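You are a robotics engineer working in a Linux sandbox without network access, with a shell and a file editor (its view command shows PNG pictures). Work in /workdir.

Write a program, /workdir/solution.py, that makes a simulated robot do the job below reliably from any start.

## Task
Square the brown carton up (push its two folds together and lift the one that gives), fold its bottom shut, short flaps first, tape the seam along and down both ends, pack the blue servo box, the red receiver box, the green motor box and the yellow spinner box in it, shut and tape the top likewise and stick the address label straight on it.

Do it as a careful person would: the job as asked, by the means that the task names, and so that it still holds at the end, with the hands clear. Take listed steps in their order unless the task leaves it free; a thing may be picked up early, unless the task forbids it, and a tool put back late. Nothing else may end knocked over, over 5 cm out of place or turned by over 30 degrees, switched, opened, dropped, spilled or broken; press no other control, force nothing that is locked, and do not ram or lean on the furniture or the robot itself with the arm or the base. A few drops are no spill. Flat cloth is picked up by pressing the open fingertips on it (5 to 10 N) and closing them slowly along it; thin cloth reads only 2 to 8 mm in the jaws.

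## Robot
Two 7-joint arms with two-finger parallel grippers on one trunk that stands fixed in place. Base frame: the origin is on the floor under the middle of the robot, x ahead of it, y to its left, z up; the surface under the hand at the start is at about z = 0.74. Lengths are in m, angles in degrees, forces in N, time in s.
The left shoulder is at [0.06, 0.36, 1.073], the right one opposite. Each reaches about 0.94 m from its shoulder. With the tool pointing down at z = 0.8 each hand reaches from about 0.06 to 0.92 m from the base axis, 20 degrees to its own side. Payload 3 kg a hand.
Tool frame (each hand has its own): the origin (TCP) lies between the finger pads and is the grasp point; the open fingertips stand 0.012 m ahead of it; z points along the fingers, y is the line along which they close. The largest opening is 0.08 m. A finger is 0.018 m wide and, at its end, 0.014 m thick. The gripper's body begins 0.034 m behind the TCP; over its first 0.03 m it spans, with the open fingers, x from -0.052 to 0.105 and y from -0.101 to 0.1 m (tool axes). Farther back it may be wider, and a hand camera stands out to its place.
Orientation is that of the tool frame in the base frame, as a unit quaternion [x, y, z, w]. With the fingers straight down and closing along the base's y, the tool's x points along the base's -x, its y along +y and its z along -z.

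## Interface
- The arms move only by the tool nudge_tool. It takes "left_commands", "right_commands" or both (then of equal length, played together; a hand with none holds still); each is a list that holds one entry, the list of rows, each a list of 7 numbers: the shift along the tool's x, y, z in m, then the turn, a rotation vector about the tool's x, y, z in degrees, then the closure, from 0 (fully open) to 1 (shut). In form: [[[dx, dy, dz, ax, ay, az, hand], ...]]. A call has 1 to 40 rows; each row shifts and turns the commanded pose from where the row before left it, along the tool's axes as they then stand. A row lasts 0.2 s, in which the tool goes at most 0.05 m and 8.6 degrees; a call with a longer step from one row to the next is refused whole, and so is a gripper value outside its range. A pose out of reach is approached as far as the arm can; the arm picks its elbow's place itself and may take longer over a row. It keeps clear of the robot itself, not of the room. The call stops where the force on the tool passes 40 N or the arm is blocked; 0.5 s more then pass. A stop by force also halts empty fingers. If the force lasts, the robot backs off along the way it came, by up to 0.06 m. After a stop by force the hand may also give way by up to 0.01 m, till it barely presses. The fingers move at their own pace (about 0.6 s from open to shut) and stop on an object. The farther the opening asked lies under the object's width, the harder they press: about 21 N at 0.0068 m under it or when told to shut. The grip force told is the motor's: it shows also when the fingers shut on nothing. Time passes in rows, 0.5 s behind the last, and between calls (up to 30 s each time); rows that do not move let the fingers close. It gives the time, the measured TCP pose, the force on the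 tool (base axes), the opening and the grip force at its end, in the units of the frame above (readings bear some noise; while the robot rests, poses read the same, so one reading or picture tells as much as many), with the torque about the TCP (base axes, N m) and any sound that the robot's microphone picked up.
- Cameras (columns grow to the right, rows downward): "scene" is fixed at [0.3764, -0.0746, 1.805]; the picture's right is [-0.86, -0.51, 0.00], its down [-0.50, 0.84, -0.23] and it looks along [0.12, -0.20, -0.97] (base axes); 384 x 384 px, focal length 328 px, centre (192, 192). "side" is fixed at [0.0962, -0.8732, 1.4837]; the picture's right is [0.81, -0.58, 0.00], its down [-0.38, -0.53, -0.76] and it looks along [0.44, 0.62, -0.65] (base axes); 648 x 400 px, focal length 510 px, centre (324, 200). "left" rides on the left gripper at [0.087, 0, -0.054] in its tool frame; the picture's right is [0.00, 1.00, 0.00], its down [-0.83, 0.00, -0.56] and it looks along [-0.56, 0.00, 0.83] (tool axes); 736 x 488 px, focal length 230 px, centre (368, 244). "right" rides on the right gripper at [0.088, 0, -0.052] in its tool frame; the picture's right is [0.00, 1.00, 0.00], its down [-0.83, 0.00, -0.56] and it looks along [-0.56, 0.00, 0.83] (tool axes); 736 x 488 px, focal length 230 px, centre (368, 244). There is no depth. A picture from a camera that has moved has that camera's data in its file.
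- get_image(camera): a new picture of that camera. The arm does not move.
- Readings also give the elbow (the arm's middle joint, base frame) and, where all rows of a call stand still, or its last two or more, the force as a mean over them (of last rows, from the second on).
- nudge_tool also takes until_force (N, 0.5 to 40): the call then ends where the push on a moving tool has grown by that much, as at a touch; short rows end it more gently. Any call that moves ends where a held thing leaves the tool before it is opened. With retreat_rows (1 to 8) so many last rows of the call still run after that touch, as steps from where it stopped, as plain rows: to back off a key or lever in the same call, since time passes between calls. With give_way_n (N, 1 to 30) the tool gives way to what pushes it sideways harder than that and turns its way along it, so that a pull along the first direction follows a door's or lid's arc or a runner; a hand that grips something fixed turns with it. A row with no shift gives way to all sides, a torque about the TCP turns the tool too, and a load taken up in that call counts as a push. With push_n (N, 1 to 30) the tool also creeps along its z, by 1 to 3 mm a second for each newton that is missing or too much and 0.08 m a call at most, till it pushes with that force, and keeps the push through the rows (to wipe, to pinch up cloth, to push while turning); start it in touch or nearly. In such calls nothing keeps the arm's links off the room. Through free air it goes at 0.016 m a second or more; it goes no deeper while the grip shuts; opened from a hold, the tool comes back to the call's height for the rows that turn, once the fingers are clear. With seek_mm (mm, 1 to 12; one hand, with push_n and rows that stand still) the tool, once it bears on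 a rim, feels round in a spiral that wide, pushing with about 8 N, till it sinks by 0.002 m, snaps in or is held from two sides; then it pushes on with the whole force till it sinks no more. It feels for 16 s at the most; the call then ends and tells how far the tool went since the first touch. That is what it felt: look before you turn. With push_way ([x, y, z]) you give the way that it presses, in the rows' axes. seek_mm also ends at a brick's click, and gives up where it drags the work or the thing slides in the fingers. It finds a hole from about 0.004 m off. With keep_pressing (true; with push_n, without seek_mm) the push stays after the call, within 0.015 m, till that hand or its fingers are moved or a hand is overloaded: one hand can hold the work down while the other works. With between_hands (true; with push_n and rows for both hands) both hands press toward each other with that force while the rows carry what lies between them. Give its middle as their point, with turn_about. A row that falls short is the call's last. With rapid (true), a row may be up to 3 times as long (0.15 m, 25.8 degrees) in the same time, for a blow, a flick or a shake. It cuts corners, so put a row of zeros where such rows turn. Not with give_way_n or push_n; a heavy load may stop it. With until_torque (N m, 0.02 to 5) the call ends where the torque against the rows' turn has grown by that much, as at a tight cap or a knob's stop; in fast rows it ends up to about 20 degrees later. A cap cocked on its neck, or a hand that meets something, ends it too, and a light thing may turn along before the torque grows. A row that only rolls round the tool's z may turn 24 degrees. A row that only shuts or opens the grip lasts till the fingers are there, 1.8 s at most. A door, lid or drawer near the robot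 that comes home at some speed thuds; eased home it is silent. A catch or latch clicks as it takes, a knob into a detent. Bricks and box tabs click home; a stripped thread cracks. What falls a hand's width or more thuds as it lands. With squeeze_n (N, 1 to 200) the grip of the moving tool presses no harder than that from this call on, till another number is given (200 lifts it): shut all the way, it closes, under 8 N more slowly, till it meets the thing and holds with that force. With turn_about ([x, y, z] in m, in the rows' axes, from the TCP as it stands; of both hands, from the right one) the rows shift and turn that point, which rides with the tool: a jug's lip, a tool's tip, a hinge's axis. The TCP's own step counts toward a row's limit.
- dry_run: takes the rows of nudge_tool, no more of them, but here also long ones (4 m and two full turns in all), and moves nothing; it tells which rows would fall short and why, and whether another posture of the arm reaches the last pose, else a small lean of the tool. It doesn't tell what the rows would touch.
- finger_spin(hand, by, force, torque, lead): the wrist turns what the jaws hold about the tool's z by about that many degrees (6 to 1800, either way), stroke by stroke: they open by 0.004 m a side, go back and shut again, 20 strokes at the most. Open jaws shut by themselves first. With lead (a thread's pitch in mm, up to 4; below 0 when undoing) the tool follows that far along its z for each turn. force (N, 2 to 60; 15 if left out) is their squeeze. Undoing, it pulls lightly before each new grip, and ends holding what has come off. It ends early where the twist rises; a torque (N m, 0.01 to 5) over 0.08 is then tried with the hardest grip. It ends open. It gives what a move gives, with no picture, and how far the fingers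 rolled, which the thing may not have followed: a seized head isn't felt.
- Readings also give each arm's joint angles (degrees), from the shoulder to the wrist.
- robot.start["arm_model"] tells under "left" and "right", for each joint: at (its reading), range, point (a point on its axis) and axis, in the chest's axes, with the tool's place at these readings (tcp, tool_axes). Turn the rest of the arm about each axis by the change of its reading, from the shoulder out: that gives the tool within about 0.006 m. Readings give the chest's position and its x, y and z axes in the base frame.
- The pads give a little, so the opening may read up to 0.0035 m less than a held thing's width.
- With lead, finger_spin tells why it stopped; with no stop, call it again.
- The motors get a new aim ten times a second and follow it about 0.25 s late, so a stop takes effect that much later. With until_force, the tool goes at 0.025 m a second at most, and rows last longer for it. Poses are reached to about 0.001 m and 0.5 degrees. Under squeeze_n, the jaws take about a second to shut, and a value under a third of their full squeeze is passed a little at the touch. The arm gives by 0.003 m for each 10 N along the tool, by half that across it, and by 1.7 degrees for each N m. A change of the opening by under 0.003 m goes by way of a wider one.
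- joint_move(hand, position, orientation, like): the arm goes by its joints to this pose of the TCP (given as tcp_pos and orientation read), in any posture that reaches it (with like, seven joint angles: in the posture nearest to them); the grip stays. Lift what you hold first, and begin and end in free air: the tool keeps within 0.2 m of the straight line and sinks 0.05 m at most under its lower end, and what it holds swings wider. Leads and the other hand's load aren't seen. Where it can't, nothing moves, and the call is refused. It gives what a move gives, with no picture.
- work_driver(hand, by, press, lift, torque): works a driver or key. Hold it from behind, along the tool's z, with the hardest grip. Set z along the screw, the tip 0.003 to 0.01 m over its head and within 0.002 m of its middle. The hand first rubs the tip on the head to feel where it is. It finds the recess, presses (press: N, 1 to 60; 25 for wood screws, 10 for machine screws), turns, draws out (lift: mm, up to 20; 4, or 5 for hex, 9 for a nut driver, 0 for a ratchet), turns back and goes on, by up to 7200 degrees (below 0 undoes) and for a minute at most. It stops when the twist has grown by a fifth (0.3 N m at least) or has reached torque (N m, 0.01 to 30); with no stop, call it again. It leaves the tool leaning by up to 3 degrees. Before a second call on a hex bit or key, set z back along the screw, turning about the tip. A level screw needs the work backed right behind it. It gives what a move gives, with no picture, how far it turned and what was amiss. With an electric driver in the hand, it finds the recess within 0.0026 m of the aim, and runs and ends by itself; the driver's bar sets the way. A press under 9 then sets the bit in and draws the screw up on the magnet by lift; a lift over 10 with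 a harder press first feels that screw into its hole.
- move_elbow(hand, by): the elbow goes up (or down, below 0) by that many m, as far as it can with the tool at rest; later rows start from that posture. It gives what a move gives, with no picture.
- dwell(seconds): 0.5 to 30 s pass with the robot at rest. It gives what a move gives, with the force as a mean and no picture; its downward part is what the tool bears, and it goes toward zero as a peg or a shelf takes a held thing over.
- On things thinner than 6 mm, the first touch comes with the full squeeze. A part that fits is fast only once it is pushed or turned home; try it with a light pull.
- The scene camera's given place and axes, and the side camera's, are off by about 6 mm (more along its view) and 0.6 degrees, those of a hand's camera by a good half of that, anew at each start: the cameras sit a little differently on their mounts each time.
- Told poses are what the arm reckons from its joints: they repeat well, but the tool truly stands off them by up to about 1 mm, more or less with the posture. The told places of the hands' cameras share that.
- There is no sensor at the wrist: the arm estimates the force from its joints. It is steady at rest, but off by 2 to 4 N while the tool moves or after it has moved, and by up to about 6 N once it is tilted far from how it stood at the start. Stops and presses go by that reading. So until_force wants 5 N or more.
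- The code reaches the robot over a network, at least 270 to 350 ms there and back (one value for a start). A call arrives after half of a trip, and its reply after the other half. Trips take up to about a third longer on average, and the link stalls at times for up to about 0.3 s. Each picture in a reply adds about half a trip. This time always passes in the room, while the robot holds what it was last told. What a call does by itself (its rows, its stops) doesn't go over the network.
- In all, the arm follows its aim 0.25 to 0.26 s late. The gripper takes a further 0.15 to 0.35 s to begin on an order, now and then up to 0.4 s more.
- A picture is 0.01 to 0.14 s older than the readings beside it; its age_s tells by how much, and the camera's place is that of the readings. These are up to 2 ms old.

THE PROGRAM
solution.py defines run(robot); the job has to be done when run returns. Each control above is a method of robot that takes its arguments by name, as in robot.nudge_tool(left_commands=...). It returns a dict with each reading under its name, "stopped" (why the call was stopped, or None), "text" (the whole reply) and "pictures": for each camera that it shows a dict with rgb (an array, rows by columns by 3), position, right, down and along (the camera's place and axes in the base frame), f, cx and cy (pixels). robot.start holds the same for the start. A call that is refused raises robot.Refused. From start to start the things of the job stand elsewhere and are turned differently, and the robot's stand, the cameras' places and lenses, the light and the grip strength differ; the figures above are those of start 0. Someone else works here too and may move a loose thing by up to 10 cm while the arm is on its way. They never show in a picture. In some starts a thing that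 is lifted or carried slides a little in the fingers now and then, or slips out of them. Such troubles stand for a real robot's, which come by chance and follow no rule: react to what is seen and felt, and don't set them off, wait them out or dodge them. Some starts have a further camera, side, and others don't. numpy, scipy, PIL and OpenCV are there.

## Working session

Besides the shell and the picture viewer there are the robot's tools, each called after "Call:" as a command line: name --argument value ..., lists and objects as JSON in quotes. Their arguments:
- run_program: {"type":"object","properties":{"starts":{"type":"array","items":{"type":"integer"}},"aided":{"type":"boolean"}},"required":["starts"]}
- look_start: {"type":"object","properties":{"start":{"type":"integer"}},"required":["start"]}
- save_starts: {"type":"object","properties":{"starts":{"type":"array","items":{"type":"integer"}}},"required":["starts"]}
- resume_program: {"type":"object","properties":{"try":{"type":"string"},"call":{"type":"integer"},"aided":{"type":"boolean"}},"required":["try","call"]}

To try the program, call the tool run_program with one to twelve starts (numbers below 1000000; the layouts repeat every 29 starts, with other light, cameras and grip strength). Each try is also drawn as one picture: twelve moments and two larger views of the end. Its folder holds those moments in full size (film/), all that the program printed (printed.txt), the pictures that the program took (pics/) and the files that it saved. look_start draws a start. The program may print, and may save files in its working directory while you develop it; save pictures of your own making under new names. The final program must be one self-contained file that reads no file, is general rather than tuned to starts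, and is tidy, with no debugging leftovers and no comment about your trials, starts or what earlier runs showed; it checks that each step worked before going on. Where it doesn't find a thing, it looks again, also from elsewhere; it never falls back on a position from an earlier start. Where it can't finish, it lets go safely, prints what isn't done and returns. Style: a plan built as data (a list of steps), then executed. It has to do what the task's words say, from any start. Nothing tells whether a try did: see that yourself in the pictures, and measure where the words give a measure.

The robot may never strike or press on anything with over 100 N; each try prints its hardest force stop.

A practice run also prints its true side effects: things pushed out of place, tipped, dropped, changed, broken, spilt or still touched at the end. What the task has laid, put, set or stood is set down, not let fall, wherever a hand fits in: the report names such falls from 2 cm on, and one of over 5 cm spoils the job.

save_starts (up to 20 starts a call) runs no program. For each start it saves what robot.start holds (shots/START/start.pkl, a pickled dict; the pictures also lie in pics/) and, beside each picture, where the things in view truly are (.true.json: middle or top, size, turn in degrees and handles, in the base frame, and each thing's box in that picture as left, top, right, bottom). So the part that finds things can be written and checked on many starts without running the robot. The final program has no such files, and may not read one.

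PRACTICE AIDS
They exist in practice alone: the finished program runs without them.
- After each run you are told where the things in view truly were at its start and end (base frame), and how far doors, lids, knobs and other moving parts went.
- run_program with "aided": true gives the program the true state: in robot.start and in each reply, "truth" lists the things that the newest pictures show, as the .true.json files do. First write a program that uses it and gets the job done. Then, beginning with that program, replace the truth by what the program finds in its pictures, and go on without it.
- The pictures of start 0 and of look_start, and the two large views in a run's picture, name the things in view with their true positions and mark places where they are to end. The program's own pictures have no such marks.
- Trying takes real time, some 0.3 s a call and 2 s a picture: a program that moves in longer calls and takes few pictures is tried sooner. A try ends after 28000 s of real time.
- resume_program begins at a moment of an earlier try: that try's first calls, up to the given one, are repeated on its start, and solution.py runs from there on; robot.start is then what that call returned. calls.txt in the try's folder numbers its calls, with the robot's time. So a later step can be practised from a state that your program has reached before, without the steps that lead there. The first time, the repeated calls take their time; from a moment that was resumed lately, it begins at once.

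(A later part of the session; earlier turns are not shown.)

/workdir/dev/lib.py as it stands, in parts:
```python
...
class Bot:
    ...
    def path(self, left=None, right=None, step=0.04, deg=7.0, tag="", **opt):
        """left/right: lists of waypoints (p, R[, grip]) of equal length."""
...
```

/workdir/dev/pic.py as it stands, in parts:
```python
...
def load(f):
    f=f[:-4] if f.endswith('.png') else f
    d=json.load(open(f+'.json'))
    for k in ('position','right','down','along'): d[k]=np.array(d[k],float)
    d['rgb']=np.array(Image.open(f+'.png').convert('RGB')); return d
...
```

```bash
cd /workdir; ls; ls dev runs; cat dev/lib.py; cat dev/mk.sh
```

```text
__pycache__
dev
pics
runs
shots
solution.py
start0
dev:
e1.py
e2.py
e3.py
e4.py
e5.py
lib.py
mk.sh
mont.py
pic.py

runs:
003_start10
004_start10
005_start10
006_start10
007_start10
008_start10
009_start10
010_start10
011_start10
012_start10
013_start10
014_start10
015_start10
import math, time
import numpy as np
import cv2
from scipy.spatial.transform import Rotation as Rot

X, Y, Z = np.eye(3)
HANDS = ("left", "right")


def vec(*a):
    return np.array(a, float)


def unit(v):
    v = np.asarray(v, float)
    return v / np.linalg.norm(v)


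def turn(axis, deg):
    return Rot.from_rotvec(unit(axis) * math.radians(deg)).as_matrix()


def frame(z, x=None, y=None):
    z = unit(z)
    if x is not None:
        x = unit(np.asarray(x, float) - z * np.dot(x, z))
        return np.column_stack([x, np.cross(z, x), z])
    y = unit(np.asarray(y, float) - z * np.dot(y, z))
    return np.column_stack([np.cross(y, z), y, z])


DOWN = frame(-Z, y=Y)


def rotvec(A, B):
    return Rot.from_matrix(A.T @ B).as_rotvec()


class Bot:
    def __init__(self, robot):
        self.robot = robot
        self.last = robot.start
        self.grip = {h: (0.0 if robot.start[h + "_width"] > 0.07 else 1.0) for h in HANDS}
        self.cmd = {h: self.pose(h) for h in HANDS}
        self.n = 0

    def pose(self, h):
        return np.array(self.last[h + "_tcp_pos"], float), Rot.from_quat(self.last[h + "_orientation"]).as_matrix()

    def force(self, h):
        return np.array(self.last[h + "_contact_force"], float)

    def sync(self, *hs):
        for h in hs or HANDS:
            self.cmd[h] = self.pose(h)

    def note(self, tag="", hands=HANDS):
        r = self.last
        f = lambda v, k=1, d=0: ",".join(f"{x*k:.{d}f}" for x in v)
        s = f"[{self.n}]{tag} t{r['clock']:.0f}"
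        for h in hands:
            p, R = self.pose(h)
            s += f" |{h[0].upper()} {f(p,1000)} e{f(p - self.cmd[h][0],1000)} F{f(self.force(h))} w{r[h+'_width']*1000:.1f}"
        if r.get("stopped"):
            s += " STOP " + str(r["stopped"])[:110]
        for l in r["text"].split("\n"):
            if "sound" in l.lower() or "heard" in l.lower() or "microphone" in l.lower():
                s += " SND " + l
        print(s)

    def path(self, left=None, right=None, step=0.04, deg=7.0, tag="", **opt):
        """left/right: lists of waypoints (p, R[, grip]) of equal length."""
        ways = {h: w for h, w in zip(HANDS, (left, right)) if w}
        count = len(next(iter(ways.values())))
        cur = {h: self.cmd[h] for h in ways}
        grip = dict(self.grip)
        seq = {h: [] for h in ways}
        for i in range(count):
            n = 1
            tgt = {}
            for h, w in ways.items():
                p = cur[h][0] if w[i][0] is None else np.asarray(w[i][0], float)
                R = cur[h][1] if w[i][1] is None else w[i][1]
                if len(w[i]) > 2 and w[i][2] is not None:
                    grip[h] = w[i][2]
                tgt[h] = (p, R)
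                n = max(n, math.ceil(np.linalg.norm(p - cur[h][0]) / step - 1e-6),
                        math.ceil(np.degrees(np.linalg.norm(rotvec(cur[h][1], R))) / deg - 1e-6))
            for h in ways:
                (p0, R0), (p1, R1) = cur[h], tgt[h]
                rv = rotvec(R0, R1)
                for k in range(1, n + 1):
                    seq[h].append((p0 + (p1 - p0) * k / n, R0 @ Rot.from_rotvec(rv * k / n).as_matrix(), grip[h]))
                cur[h] = tgt[h]
        total = len(next(iter(seq.values())))
        calls = math.ceil(total / 40)
        size = math.ceil(total / calls)
        for a in range(0, total, size):
            args = {}
            for h in ways:
                p0, R0 = self.cmd[h]
                rows = []
                for p, R, g in seq[h][a:a + size]:
                    rows.append([*map(float, R0.T @ (p - p0)), *map(float, np.degrees(rotvec(R0, R))), float(g)])
                    p0, R0 = p, R
                args[h + "_commands"] = [rows]
                self.cmd[h] = (p0, R0)
                self.grip[h] = g
            self.last = self.robot.nudge_tool(**args, **opt)
            self.n += 1
            self.note(tag, ways)
            short = [l for l in self.last["text"].split("\n") if "out of reach" in l]
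            if short:
                print("   SHORT", short)
            if self.last.get("stopped") or short:
                self.sync(*ways)
                return False
        return True

    def go(self, h, p=None, R=None, g=None, **opt):
        return self.path(**{h: [(p, R, g)]}, **opt)

    def look(self, cam):
        r = self.robot.get_image(camera=cam)
        self.n += 1
        self.truth = r.get("truth")
        return r["pictures"][cam]


CAM_AT = vec(0.087, 0, -0.054)
CAM_AXES = np.column_stack([vec(0, 1, 0), unit([-0.828, 0, -0.561]), unit([-0.561, 0, 0.828])])


def view(eye, target, right):
    """Tool pose that puts the hand camera at eye, looking at target, picture's right along right."""
    eye = np.asarray(eye, float)
    C = frame(np.asarray(target) - eye, x=right)
    R = C @ CAM_AXES.T
    return eye - R @ CAM_AT, R


class Arm:
    """Kinematics of one arm, from the model that the robot gives."""

    def __init__(self, start, hand):
        m = start["arm_model"][hand]
        chest = np.array(start["chest axes"], float).T
        origin = np.array(start["chest position"], float)
        self.at = np.radians(m["at"])
        self.low, self.high = np.radians(m["range"]).T
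        self.points = np.array(m["point"]) @ chest.T + origin
        self.axes = np.array([unit(chest @ a) for a in m["axis"]])
        self.tcp = chest @ m["tcp"] + origin
        self.tool = Rot.from_matrix(chest @ np.array(m["tool_axes"]).T).as_matrix()
        self.cross = [np.cross(np.eye(3), a) for a in self.axes]

    def forward(self, q):
        R, t = np.eye(3), np.zeros(3)
        points, axes = np.empty((7, 3)), np.empty((7, 3))
        for i, d in enumerate(q - self.at):
            points[i], axes[i] = R @ self.points[i] + t, R @ self.axes[i]
            K = self.cross[i]
            S = np.eye(3) + math.sin(d) * K + (1 - math.cos(d)) * K @ K
            t = t + R @ (self.points[i] - S @ self.points[i])
            R = R @ S
        return R @ self.tcp + t, R @ self.tool, points, axes

    def solve(self, p, R, q, rounds=60, margin=0.03):
        q = np.array(q, float)
        for _ in range(rounds):
            tp, tR, points, axes = self.forward(q)
            e = np.concatenate([p - tp, 0.3 * (tR @ rotvec(tR, R))])
            if np.linalg.norm(e) < 3e-4:
                break
            J = np.vstack([np.cross(axes, tp - points).T, 0.3 * axes.T])
            free = np.ones(7)
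            for _ in range(3):
                Jf = J * free
                dq = Jf.T @ np.linalg.solve(Jf @ Jf.T + 1e-4 * np.eye(6), e)
                stuck = ((q <= self.low + margin + 1e-9) & (dq < 0)) | ((q >= self.high - margin - 1e-9) & (dq > 0))
                if not stuck.any():
                    break
                free[stuck] = 0
            q = np.clip(q + dq * min(1, 0.3 / (np.abs(dq).max() + 1e-9)), self.low + margin, self.high - margin)
        return q, float(np.linalg.norm(e))


def tell(b, tag="", truth=None, gun=False):
    T = truth if truth is not None else b.last.get("truth")
    if not T:
        return
    if isinstance(T, dict):
        T = T.get("things", list(T.values()))
    s = "   T " + tag + ": "
    for t in sorted(T, key=lambda t: t["name"]):
        n = t["name"]
        if n == "brown carton":
            s += f"C{t['centre']} y{t['yaw']:.0f} t{t['tilt']} "
        elif n.startswith("brown carton") and "now" in t:
            w = n.split()[2:]
            s += "".join(x[0].upper() if i == 0 else x[0] for i, x in enumerate(w[:2])) + f"={t['now']:.0f} "
        elif "gun" in n or "tape" in n:
            s += f"G{t.get('centre')} y{t.get('yaw')} t{t.get('tilt')} " if gun else ""
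    print(s)

TABLE = 0.74


def thing(T, name):
    for t in T or []:
        if t["name"] == name:
            return t


GRASP = vec(-0.187, 0.033, -0.004)


def gun_axes(t, al):
    a = math.radians(al)
    u = -math.cos(a) * t - math.sin(a) * Z
    v = -math.sin(a) * t + math.cos(a) * Z
    return np.column_stack([u, v, np.cross(u, v)])


def gun_tool(roller, M, gam=0):
    g = math.radians(gam)
    return roller + M @ GRASP, M @ frame(vec(math.sin(g), 0, -math.cos(g)), y=Y)


def rest(b, s=0.6, tag='', hands=HANDS):
    b.last = b.robot.dwell(seconds=s); b.n += 1
    b.note(tag + ' dwell', hands)
    print('    torque', [b.last[h + '_ft_torque'] for h in hands], 'grip', [b.last[h + '_grasp_force'] for h in hands])
#!/bin/bash
cd /workdir/dev; cat lib.py "$@" > ../solution.py; python3 -m py_compile ../solution.py
```

```bash
cd /workdir; cat dev/e2.py; echo ------; cat dev/e3.py; echo ------; cat dev/e4.py; echo -----; cat dev/e5.py; echo -----; cat dev/pic.py; cat dev/mont.py
```

```text
def run(robot):
    b = Bot(robot)
    RL = frame(-Z, x=Y); RR = turn(X,-12)@frame(-Z, x=-Y)
    fl = vec(0.538,-0.164,TABLE); fr = vec(0.538,-0.524,TABLE)
    def lf(d,t=8,up=0.0005):
        R=turn(X,-t)@RL
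        return fl-Y*d+R@vec(0.008,0,-0.012)+Z*(0.016*math.sin(math.radians(t))+up),R
    def arc(a,d,up=0.0):
        a=math.radians(a); return fr+Y*d+vec(0,0.15*(1-math.cos(a)),0.15*math.sin(a))+vec(0,-0.002,0.001+up)+RR@vec(0.008,0,-0.012),RR
    b.path(left=[lf(-0.012,up=0.12)], right=[arc(0,-0.012,0.12)+(1,)])
    b.path(left=[lf(-0.012,up=0.01)+(1,),lf(-0.012)], right=[arc(0,-0.012,0.01),arc(0,-0.012)],step=0.02)
    b.path(left=[lf(0.002)], right=[arc(0,0.002)],step=0.003)
    b.path(right=[arc(6,0.002)],step=0.003); tell(b)
    for d in [0.004,0.006,0.008]:
        b.path(left=[lf(d)], right=[arc(6,d)],step=0.003); tell(b)
    b.path(left=[lf(0.006),lf(0.005),lf(0.004),lf(0.003)], right=[arc(12,0.006),arc(18,0.005),arc(24,0.004),arc(30,0.003)],step=0.005)
    tell(b)
    a0=30
    for a,t in [(45,10),(60,25),(75,28),(90,28)]:
        b.path(left=[lf(0.002,t)],right=[arc(a0,0.002)],tag='tilt')
        b.path(right=[arc(t,0.002) for t in np.linspace(a0,a,5)[1:]],tag=f'a{a}'); a0=a
        tell(b)
    b.look('side'); b.look('scene')
    b.path(right=[arc(t,0.002) for t in np.linspace(90,60,10)[1:]],tag=f'back'); tell(b)
    b.look('side')
------

def run(robot):
    b = Bot(robot); tell(b)
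    p,R=b.cmd['right']
    for k in range(2):
        b.last=robot.dwell(seconds=30); tell(b)
    b.go('right',p+vec(0,-0.02,0.004),step=0.002); tell(b)
    b.go('right',p+vec(0,-0.1,0.02),step=0.003); tell(b)
    b.last=robot.dwell(seconds=5); tell(b)
------

def run(robot):
    b = Bot(robot)
    M=turn(Z,10); roller=vec(0.582,-0.66,0.769)+M@vec(0.1415,-0.0505,0)
    p,R=gun_tool(roller,M)
    RL=frame(-Z,x=Y)
    b.path(right=[(p+Z*0.1,R,0.3)],left=[(vec(0.5,-0.18,0.85),RL,1)])
    rest(b,hands=['right'])
    b.path(right=[(p,R,0.3)],step=0.02)
    b.path(right=[(p,R,1)]); b.look('right'); tell(b,'',b.truth,1)
    b.path(right=[(p+Z*0.03,R,1)],step=0.005); rest(b,hands=['right']); tell(b,'',None,1)
    b.path(right=[(p+Z*0.15,R,1)],step=0.02); rest(b,hands=['right']); b.look('right'); tell(b,'',b.truth,1)
    t=-X
    r0=vec(0.64,-0.40,0.7525+0.012)
    b.path(right=[gun_tool(r0+Z*0.1,gun_axes(t,70)),gun_tool(r0+Z*0.02,gun_axes(t,70))],step=0.02,deg=4); rest(b,hands=['right'])
    b.path(left=[view([0.55,-0.17,0.88],[0.58,-0.40,0.82],X)])
    b.look('left'); tell(b,'',b.truth,1); b.look('side'); tell(b,'',b.truth,1)
    print(thing(b.truth,'red tape gun'))
-----

def run(robot):
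    b = Bot(robot); t=-X
    b.path(left=[(vec(0.45,0.15,1.0),DOWN)])
    def g(r,al,**k):
        b.path(right=[gun_tool(r,gun_axes(t,al))],tag=f'({al})',**k)
    for y,z,al,d in [(-0.239,0.7495,70,0.005),(-0.48,0.7525,35,0.007),(-0.38,0.7525,122,0.009)]:
        r0=vec(0.58,y,z+0.012)
        g(r0+Z*0.03,al); g(r0-Z*d,al,step=0.004); b.last=robot.dwell(seconds=1.0)
        g(r0-Z*d+t*0.085,al,step=0.004); g(r0+Z*0.04+t*0.085,al,step=0.004)
        b.look('side')
    g(vec(0.6,-0.5,0.9),90); b.look('side')
-----
import json, numpy as np, cv2
from PIL import Image
def load(f):
    f=f[:-4] if f.endswith('.png') else f
    d=json.load(open(f+'.json'))
    for k in ('position','right','down','along'): d[k]=np.array(d[k],float)
    d['rgb']=np.array(Image.open(f+'.png').convert('RGB')); return d
def ray(p,u,v):
    d=p['along']+p['right']*(u-p['cx'])/p['f']+p['down']*(v-p['cy'])/p['f']; return d/np.linalg.norm(d)
def onz(p,u,v,z):
    d=ray(p,u,v); return p['position']+d*(z-p['position'][2])/d[2]
def tri(obs):
    A=np.zeros((3,3));b=np.zeros(3)
    for p,u,v in obs:
        d=ray(p,u,v);M=np.eye(3)-np.outer(d,d);A+=M;b+=M@p['position']
    return np.linalg.solve(A,b)
def proj(p,P):
    d=np.asarray(P)-p['position']; w=d@p['along']
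    return np.stack([p['cx']+p['f']*(d@p['right'])/w,p['cy']+p['f']*(d@p['down'])/w],-1)
def ortho(p,o,a,b,na,nb,res):
    i,j=np.meshgrid(np.arange(na),np.arange(nb))
    P=np.asarray(o)+i[...,None]*res*np.asarray(a)+j[...,None]*res*np.asarray(b)
    uv=(proj(p,P)-0.5).astype(np.float32)
    return cv2.remap(p['rgb'],uv[...,0],uv[...,1],cv2.INTER_CUBIC)
#!/usr/bin/env python3
"""mont.py out cols scale files... (file may be file:l,t,r,b crop)"""
import sys
from PIL import Image, ImageDraw
out,cols,sc=sys.argv[1],int(sys.argv[2]),float(sys.argv[3])
ims=[]
for f in sys.argv[4:]:
    crop=None
    if ':' in f: f,c=f.split(':'); crop=tuple(map(int,c.split(',')))
    im=Image.open(f).convert('RGB')
    if crop: im=im.crop(crop)
    im=im.resize((int(im.width*sc),int(im.height*sc)),Image.LANCZOS)
    ImageDraw.Draw(im).text((3,3),f.split('/')[-1],fill=(255,255,0))
    ims.append(im)
w=max(i.width for i in ims);h=max(i.height for i in ims)
W=Image.new('RGB',(w*cols,h*((len(ims)+cols-1)//cols)))
for k,i in enumerate(ims): W.paste(i,((k%cols)*w,(k//cols)*h))
W.save(out)
```

View /workdir/start0/pics/000_side.png

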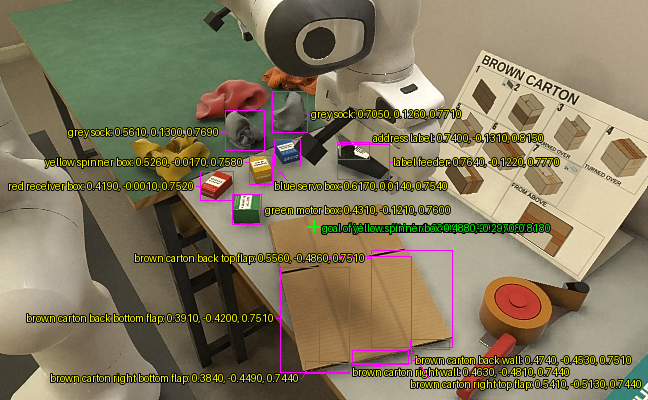

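```bash
cd /workdir; ls pics | head -30; ls runs/*/pics | head -80; cat shots/10/pics/000_side.true.json | python3 -c "
import json,sys
d=json.load(sys.stdin)
T=d if isinstance(d,list) else d.get('things',d)
for t in T: print(t)
" 2>&1 | cut -c1-420 | head -50
```

```text
runs/003_start10/pics:
000_left.json
000_left.png
000_right.json
000_right.png
000_scene.json
000_scene.png
000_side.json
000_side.png
002_right.json
002_right.png
003_left.json
003_left.png
006_right.json
006_right.png
007_left.json
007_left.png
009_right.json
009_right.png
013_right.json
013_right.png

runs/004_start10/pics:
000_left.json
000_left.png
000_right.json
000_right.png
000_scene.json
000_scene.png
000_side.json
000_side.png
002_right.json
002_right.png
005_right.json
005_right.png
007_right.json
007_right.png
011_right.json
011_right.png
015_left.json
015_left.png
018_left.json
018_left.png

runs/005_start10/pics:
000_left.json
000_left.png
000_right.json
000_right.png
000_scene.json
000_scene.png
000_side.json
000_side.png
014_left.json
014_left.png
015_right.json
015_right.png
016_side.json
016_side.png

runs/006_start10/pics:
000_left.json
000_left.png
000_right.json
000_right.png
000_scene.json
000_scene.png
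000_side.json
000_side.png
012_side.json
012_side.png
016_side.json
016_side.png

runs/007_start10/pics:
000_left.json
000_left.png
000_right.json
000_right.png
000_scene.json
{'name': 'brown carton', 'centre': [0.538, -0.269, 0.742], 'size': [0.21, 0.101, 0.004], 'yaw': -90.0, 'tilt': 0, 'foot_top_z': [0.74, 0.743], 'box': [239, 251, 302, 264]}
{'name': 'blue servo box', 'centre': [0.733, -0.023, 0.754], 'size': [0.045, 0.06, 0.028], 'yaw': -156.0, 'tilt': 0, 'foot_top_z': [0.74, 0.768], 'box': [120, 317, 172, 374]}
{'name': 'brown carton inside', 'top': [0.494, -0.269, 0.818], 'size': [0.198, 0.138], 'yaw': -90.0}
{'name': 'red receiver box', 'centre': [0.469, -0.076, 0.752], 'size': [0.042, 0.065, 0.024], 'yaw': -161.0, 'tilt': 0, 'foot_top_z': [0.74, 0.764], 'box': [302, 262, 347, 309]}
{'name': 'green motor box', 'centre': [0.393, -0.022, 0.76], 'size': [0.048, 0.055, 0.04], 'yaw': -1.0, 'tilt': 0, 'foot_top_z': [0.74, 0.78], 'box': [362, 274, 405, 324]}
{'name': 'yellow spinner box', 'centre': [0.595, -0.012, 0.758], 'size': [0.04, 0.055, 0.036], 'yaw': 171.0, 'tilt': 0, 'foot_top_z': [0.74, 0.776], 'box': [231, 306, 263, 355]}
{'name': 'address label', 'centre': [0.743, -0.144, 0.815], 'size': [0.076, 0.114, 0.0], 'yaw': -90.0, 'tilt': 0, 'foot_top_z': [0.814, 0.816], 'box': [88, 232, 172, 279]}
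{'name': 'brown carton back bottom flap', 'centre': [0.449, -0.419, 0.751], 'handles': [[0.42, -0.453, 0.751]], 'moves': 'turns', 'axis': [0.0, -1.0, 0.0], 'pivot': [0.488, -0.419, 0.751], 'now': 0.0, 'shut_open': [90.0, 0.0], 'box': [267, 135, 323, 195]}
{'name': 'brown carton back wall', 'centre': [0.538, -0.419, 0.751], 'moves': 'turns', 'axis': [-1.0, 0.0, 0.0], 'pivot': [0.538, -0.524, 0.749], 'now': 178.0, 'shut_open': [90.0, 0.0], 'box': [218, 138, 285, 204]}
{'name': 'brown carton back top flap', 'centre': [0.627, -0.419, 0.751], 'handles': [[0.657, -0.419, 0.751]], 'moves': 'turns', 'axis': [0.0, 1.0, 0.0], 'pivot': [0.589, -0.419, 0.751], 'now': 0.0, 'shut_open': [90.0, 0.0], 'box': [194, 145, 229, 208]}
{'name': 'grey sock', 'centre': [0.705, 0.126, 0.771], 'corners': [[0.677, 0.094, 0.753], [0.733, 0.093, 0.771], [0.739, 0.18, 0.744], [0.657, 0.148, 0.754]], 'top_z': 0.835, 'own_corners': [[0.659, 0.146, 0.743], [0.695, 0.106, 0.754], [0.713, 0.134, 0.741], [0.73, 0.181, 0.742]], 'lies_open': 0.22, 'neck': [0.713, 0.139, 0.83], 'box': [137, 379, 198, 400]}
{'name': 'red tape gun', 'centre': [0.582, -0.66, 0.769], 'size': [0.307, 0.125, 0.058], 'yaw': 10.0, 'tilt': 0, 'foot_top_z': [0.74, 0.798], 'handles': [[0.493, -0.693, 0.769]], 'box': [201, 85, 277, 133]}
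{'name': 'grey sock', 'centre': [0.561, 0.13, 0.769], 'corners': [[0.531, 0.168, 0.758], [0.535, 0.095, 0.745], [0.61, 0.112, 0.752], [0.585, 0.178, 0.748]], 'top_z': 0.832, 'own_corners': [[0.535, 0.095, 0.745], [0.59, 0.147, 0.749], [0.548, 0.166, 0.75], [0.593, 0.171, 0.75]], 'lies_open': 0.21, 'neck': [0.559, 0.091, 0.775], 'box': [255, 366, 318, 400]}
{'name': 'brown carton front bottom flap', 'centre': [0.449, -0.269, 0.742], 'handles': [[0.419, -0.235, 0.742]], 'moves': 'turns', 'axis': [0.0, 1.0, 0.0], 'pivot': [0.487, -0.269, 0.742], 'now': 0.0, 'shut_open': [90.0, 0.0], 'box': [285, 190, 344, 253]}
{'name': 'brown carton left bottom flap', 'centre': [0.453, -0.239, 0.748], 'handles': [[0.423, -0.263, 0.749]], 'moves': 'turns', 'axis': [0.0, -1.0, 0.03], 'pivot': [0.491, -0.239, 0.748], 'now': 0.0, 'shut_open': [90.0, 0.0], 'box': [283, 191, 342, 251]}
{'name': 'brown carton left wall', 'centre': [0.538, -0.239, 0.748], 'moves': 'turns', 'axis': [-1.0, 0.0, 0.0], 'pivot': [0.538, -0.314, 0.749], 'now': 2.0, 'shut_open': [90.0, 0.0], 'box': [231, 196, 299, 262]}
```

```bash
cd /workdir; ls pics; ls /tmp/*.png 2>/dev/null; python3 dev/mont.py /tmp/a.png 2 0.8 runs/004_start10/pics/0{02,05,07,11}_right.png runs/004_start10/pics/0{15,18}_left.png
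```

```text
/tmp/m.png
/tmp/m2.png
/tmp/scenes0.png
/tmp/scenes1.png
/tmp/v_left.png
/tmp/v_right.png
/tmp/v_scene.png
/tmp/v_side.png
```

View /tmp/a.png

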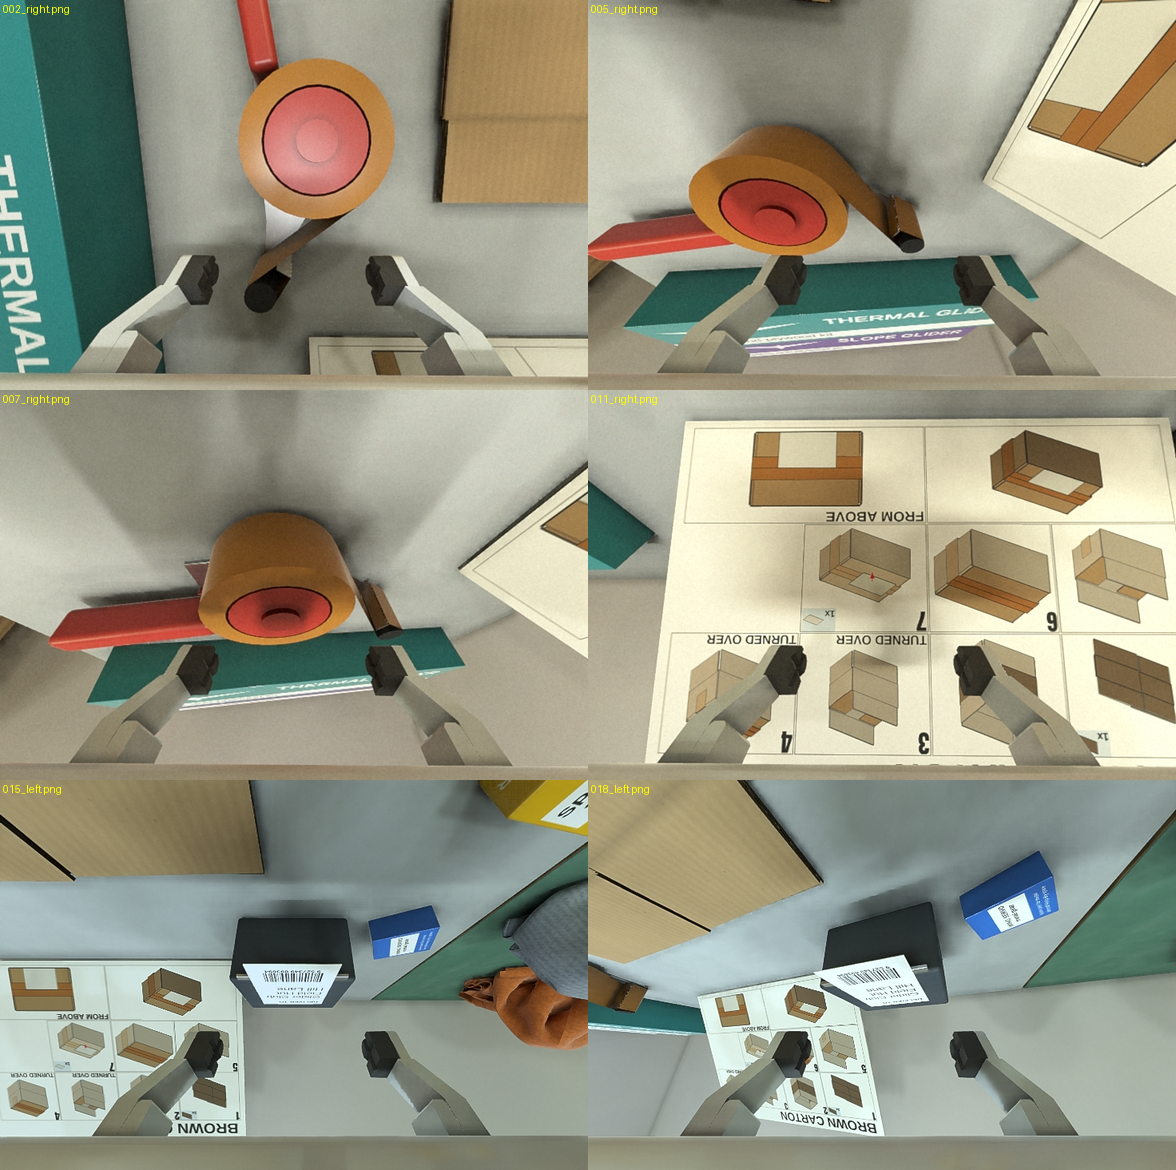

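```bash
cd /workdir; cat > dev/lay.py <<'EOF'
import json,glob,numpy as np
def truth(s):
    T={}
    for f in sorted(glob.glob(f'/workdir/shots/{s}/pics/*.true.json')):
        d=json.load(open(f)); d=d if isinstance(d,list) else d.get('things',d)
        for t in d:
            k=t['name']
            if k in T and T[k].get('centre')!=t.get('centre'): k=k+str(t.get('centre'))
            T[k]=t
    return T
EOF
cat > /tmp/pl.py <<'EOF'
import sys; sys.path.insert(0,'/workdir/dev')
from lay import *
import cv2
names=set()
S=420
tiles=[]
for s in range(29):
    T=truth(s); im=np.full((int(0.75*S),int(1.1*S),3),255,np.uint8)
    def px(p): return (int((0.15-p[1])*S),int((1.0-p[0])*S))
    def rect(c,sz,yaw,col,off=(0,0)):
        a=np.radians(yaw);u=np.array([np.cos(a),np.sin(a)]);v=np.array([-u[1],u[0]])
        c=np.array(c[:2])+u*off[0]+v*off[1]
        cv2.polylines(im,[np.array([px(c+u*i*sz[0]/2+v*j*sz[1]/2) for i,j in((1,1),(1,-1),(-1,-1),(-1,1))])],True,col,1)
    for g in np.arange(0.3,1.0,0.1): cv2.line(im,px((g,0.15)),px((g,-1)),(235,235,235))
    for g in np.arange(-0.9,0.15,0.1): cv2.line(im,px((0.2,g)),px((1,g)),(235,235,235))
    for k,t in T.items():
        names.add(t['name'])
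        if t['name']=='brown carton': rect(t['centre'],(0.36,0.25),t['yaw'],(30,90,160),(0.075,0))
        elif 'size' in t and 'centre' in t and 'yaw' in t: rect(t['centre'],t['size'],t['yaw'],(0,0,0) if 'box' not in k else (0,150,0))
    cv2.circle(im,px((0.06,0.36)),int(0.82*S),(255,0,0)); cv2.circle(im,px((0.06,-0.36)),int(0.82*S),(0,0,255))
    cv2.circle(im,px((0.55,-0.3)),2,(0,0,255),-1)
    cv2.putText(im,str(s),(3,14),0,0.5,(0,0,0)); tiles.append(im)
tiles.append(tiles[0]*0)
for k in range(2):
    cv2.imwrite(f'/tmp/lay{k}.png',np.vstack([np.hstack(tiles[15*k+3*i:15*k+3*i+3]) for i in range(5)]))
print(names)
T=truth(10)
for k,t in T.items():
    if 'carton' not in k and 'sock' not in k: print({a:b for a,b in t.items() if a!='box'})
EOF
python3 /tmp/pl.py | cut -c1-900
```

```text
{'address label', 'red receiver box', 'brown carton left top flap', 'brown carton right bottom flap', 'label feeder', 'yellow polishing cloth', 'brown carton right top flap', 'brown carton back bottom flap', 'brown carton front top flap', 'brown carton inside', 'green motor box', 'grey sock', 'brown carton front bottom flap', 'brown carton left bottom flap', 'yellow spinner box', 'brown carton', 'blue servo box', 'brown carton left wall', 'red tape gun', 'red terry cloth', 'brown carton back top flap', 'brown carton back wall', 'brown carton right wall'}
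{'name': 'blue servo box', 'centre': [0.733, -0.023, 0.754], 'size': [0.045, 0.06, 0.028], 'yaw': -156.0, 'tilt': 0, 'foot_top_z': [0.74, 0.768]}
{'name': 'red receiver box', 'centre': [0.469, -0.076, 0.752], 'size': [0.042, 0.065, 0.024], 'yaw': -161.0, 'tilt': 0, 'foot_top_z': [0.74, 0.764]}
{'name': 'green motor box', 'centre': [0.393, -0.022, 0.76], 'size': [0.048, 0.055, 0.04], 'yaw': -1.0, 'tilt': 0, 'foot_top_z': [0.74, 0.78]}
{'name': 'yellow spinner box', 'centre': [0.595, -0.012, 0.758], 'size': [0.04, 0.055, 0.036], 'yaw': 171.0, 'tilt': 0, 'foot_top_z': [0.74, 0.776]}
{'name': 'address label', 'centre': [0.743, -0.144, 0.815], 'size': [0.076, 0.114, 0.0], 'yaw': -90.0, 'tilt': 0, 'foot_top_z': [0.814, 0.816]}
{'name': 'red tape gun', 'centre': [0.582, -0.66, 0.769], 'size': [0.307, 0.125, 0.058], 'yaw': 10.0, 'tilt': 0, 'foot_top_z': [0.74, 0.798], 'handles': [[0.493, -0.693, 0.769]]}
```

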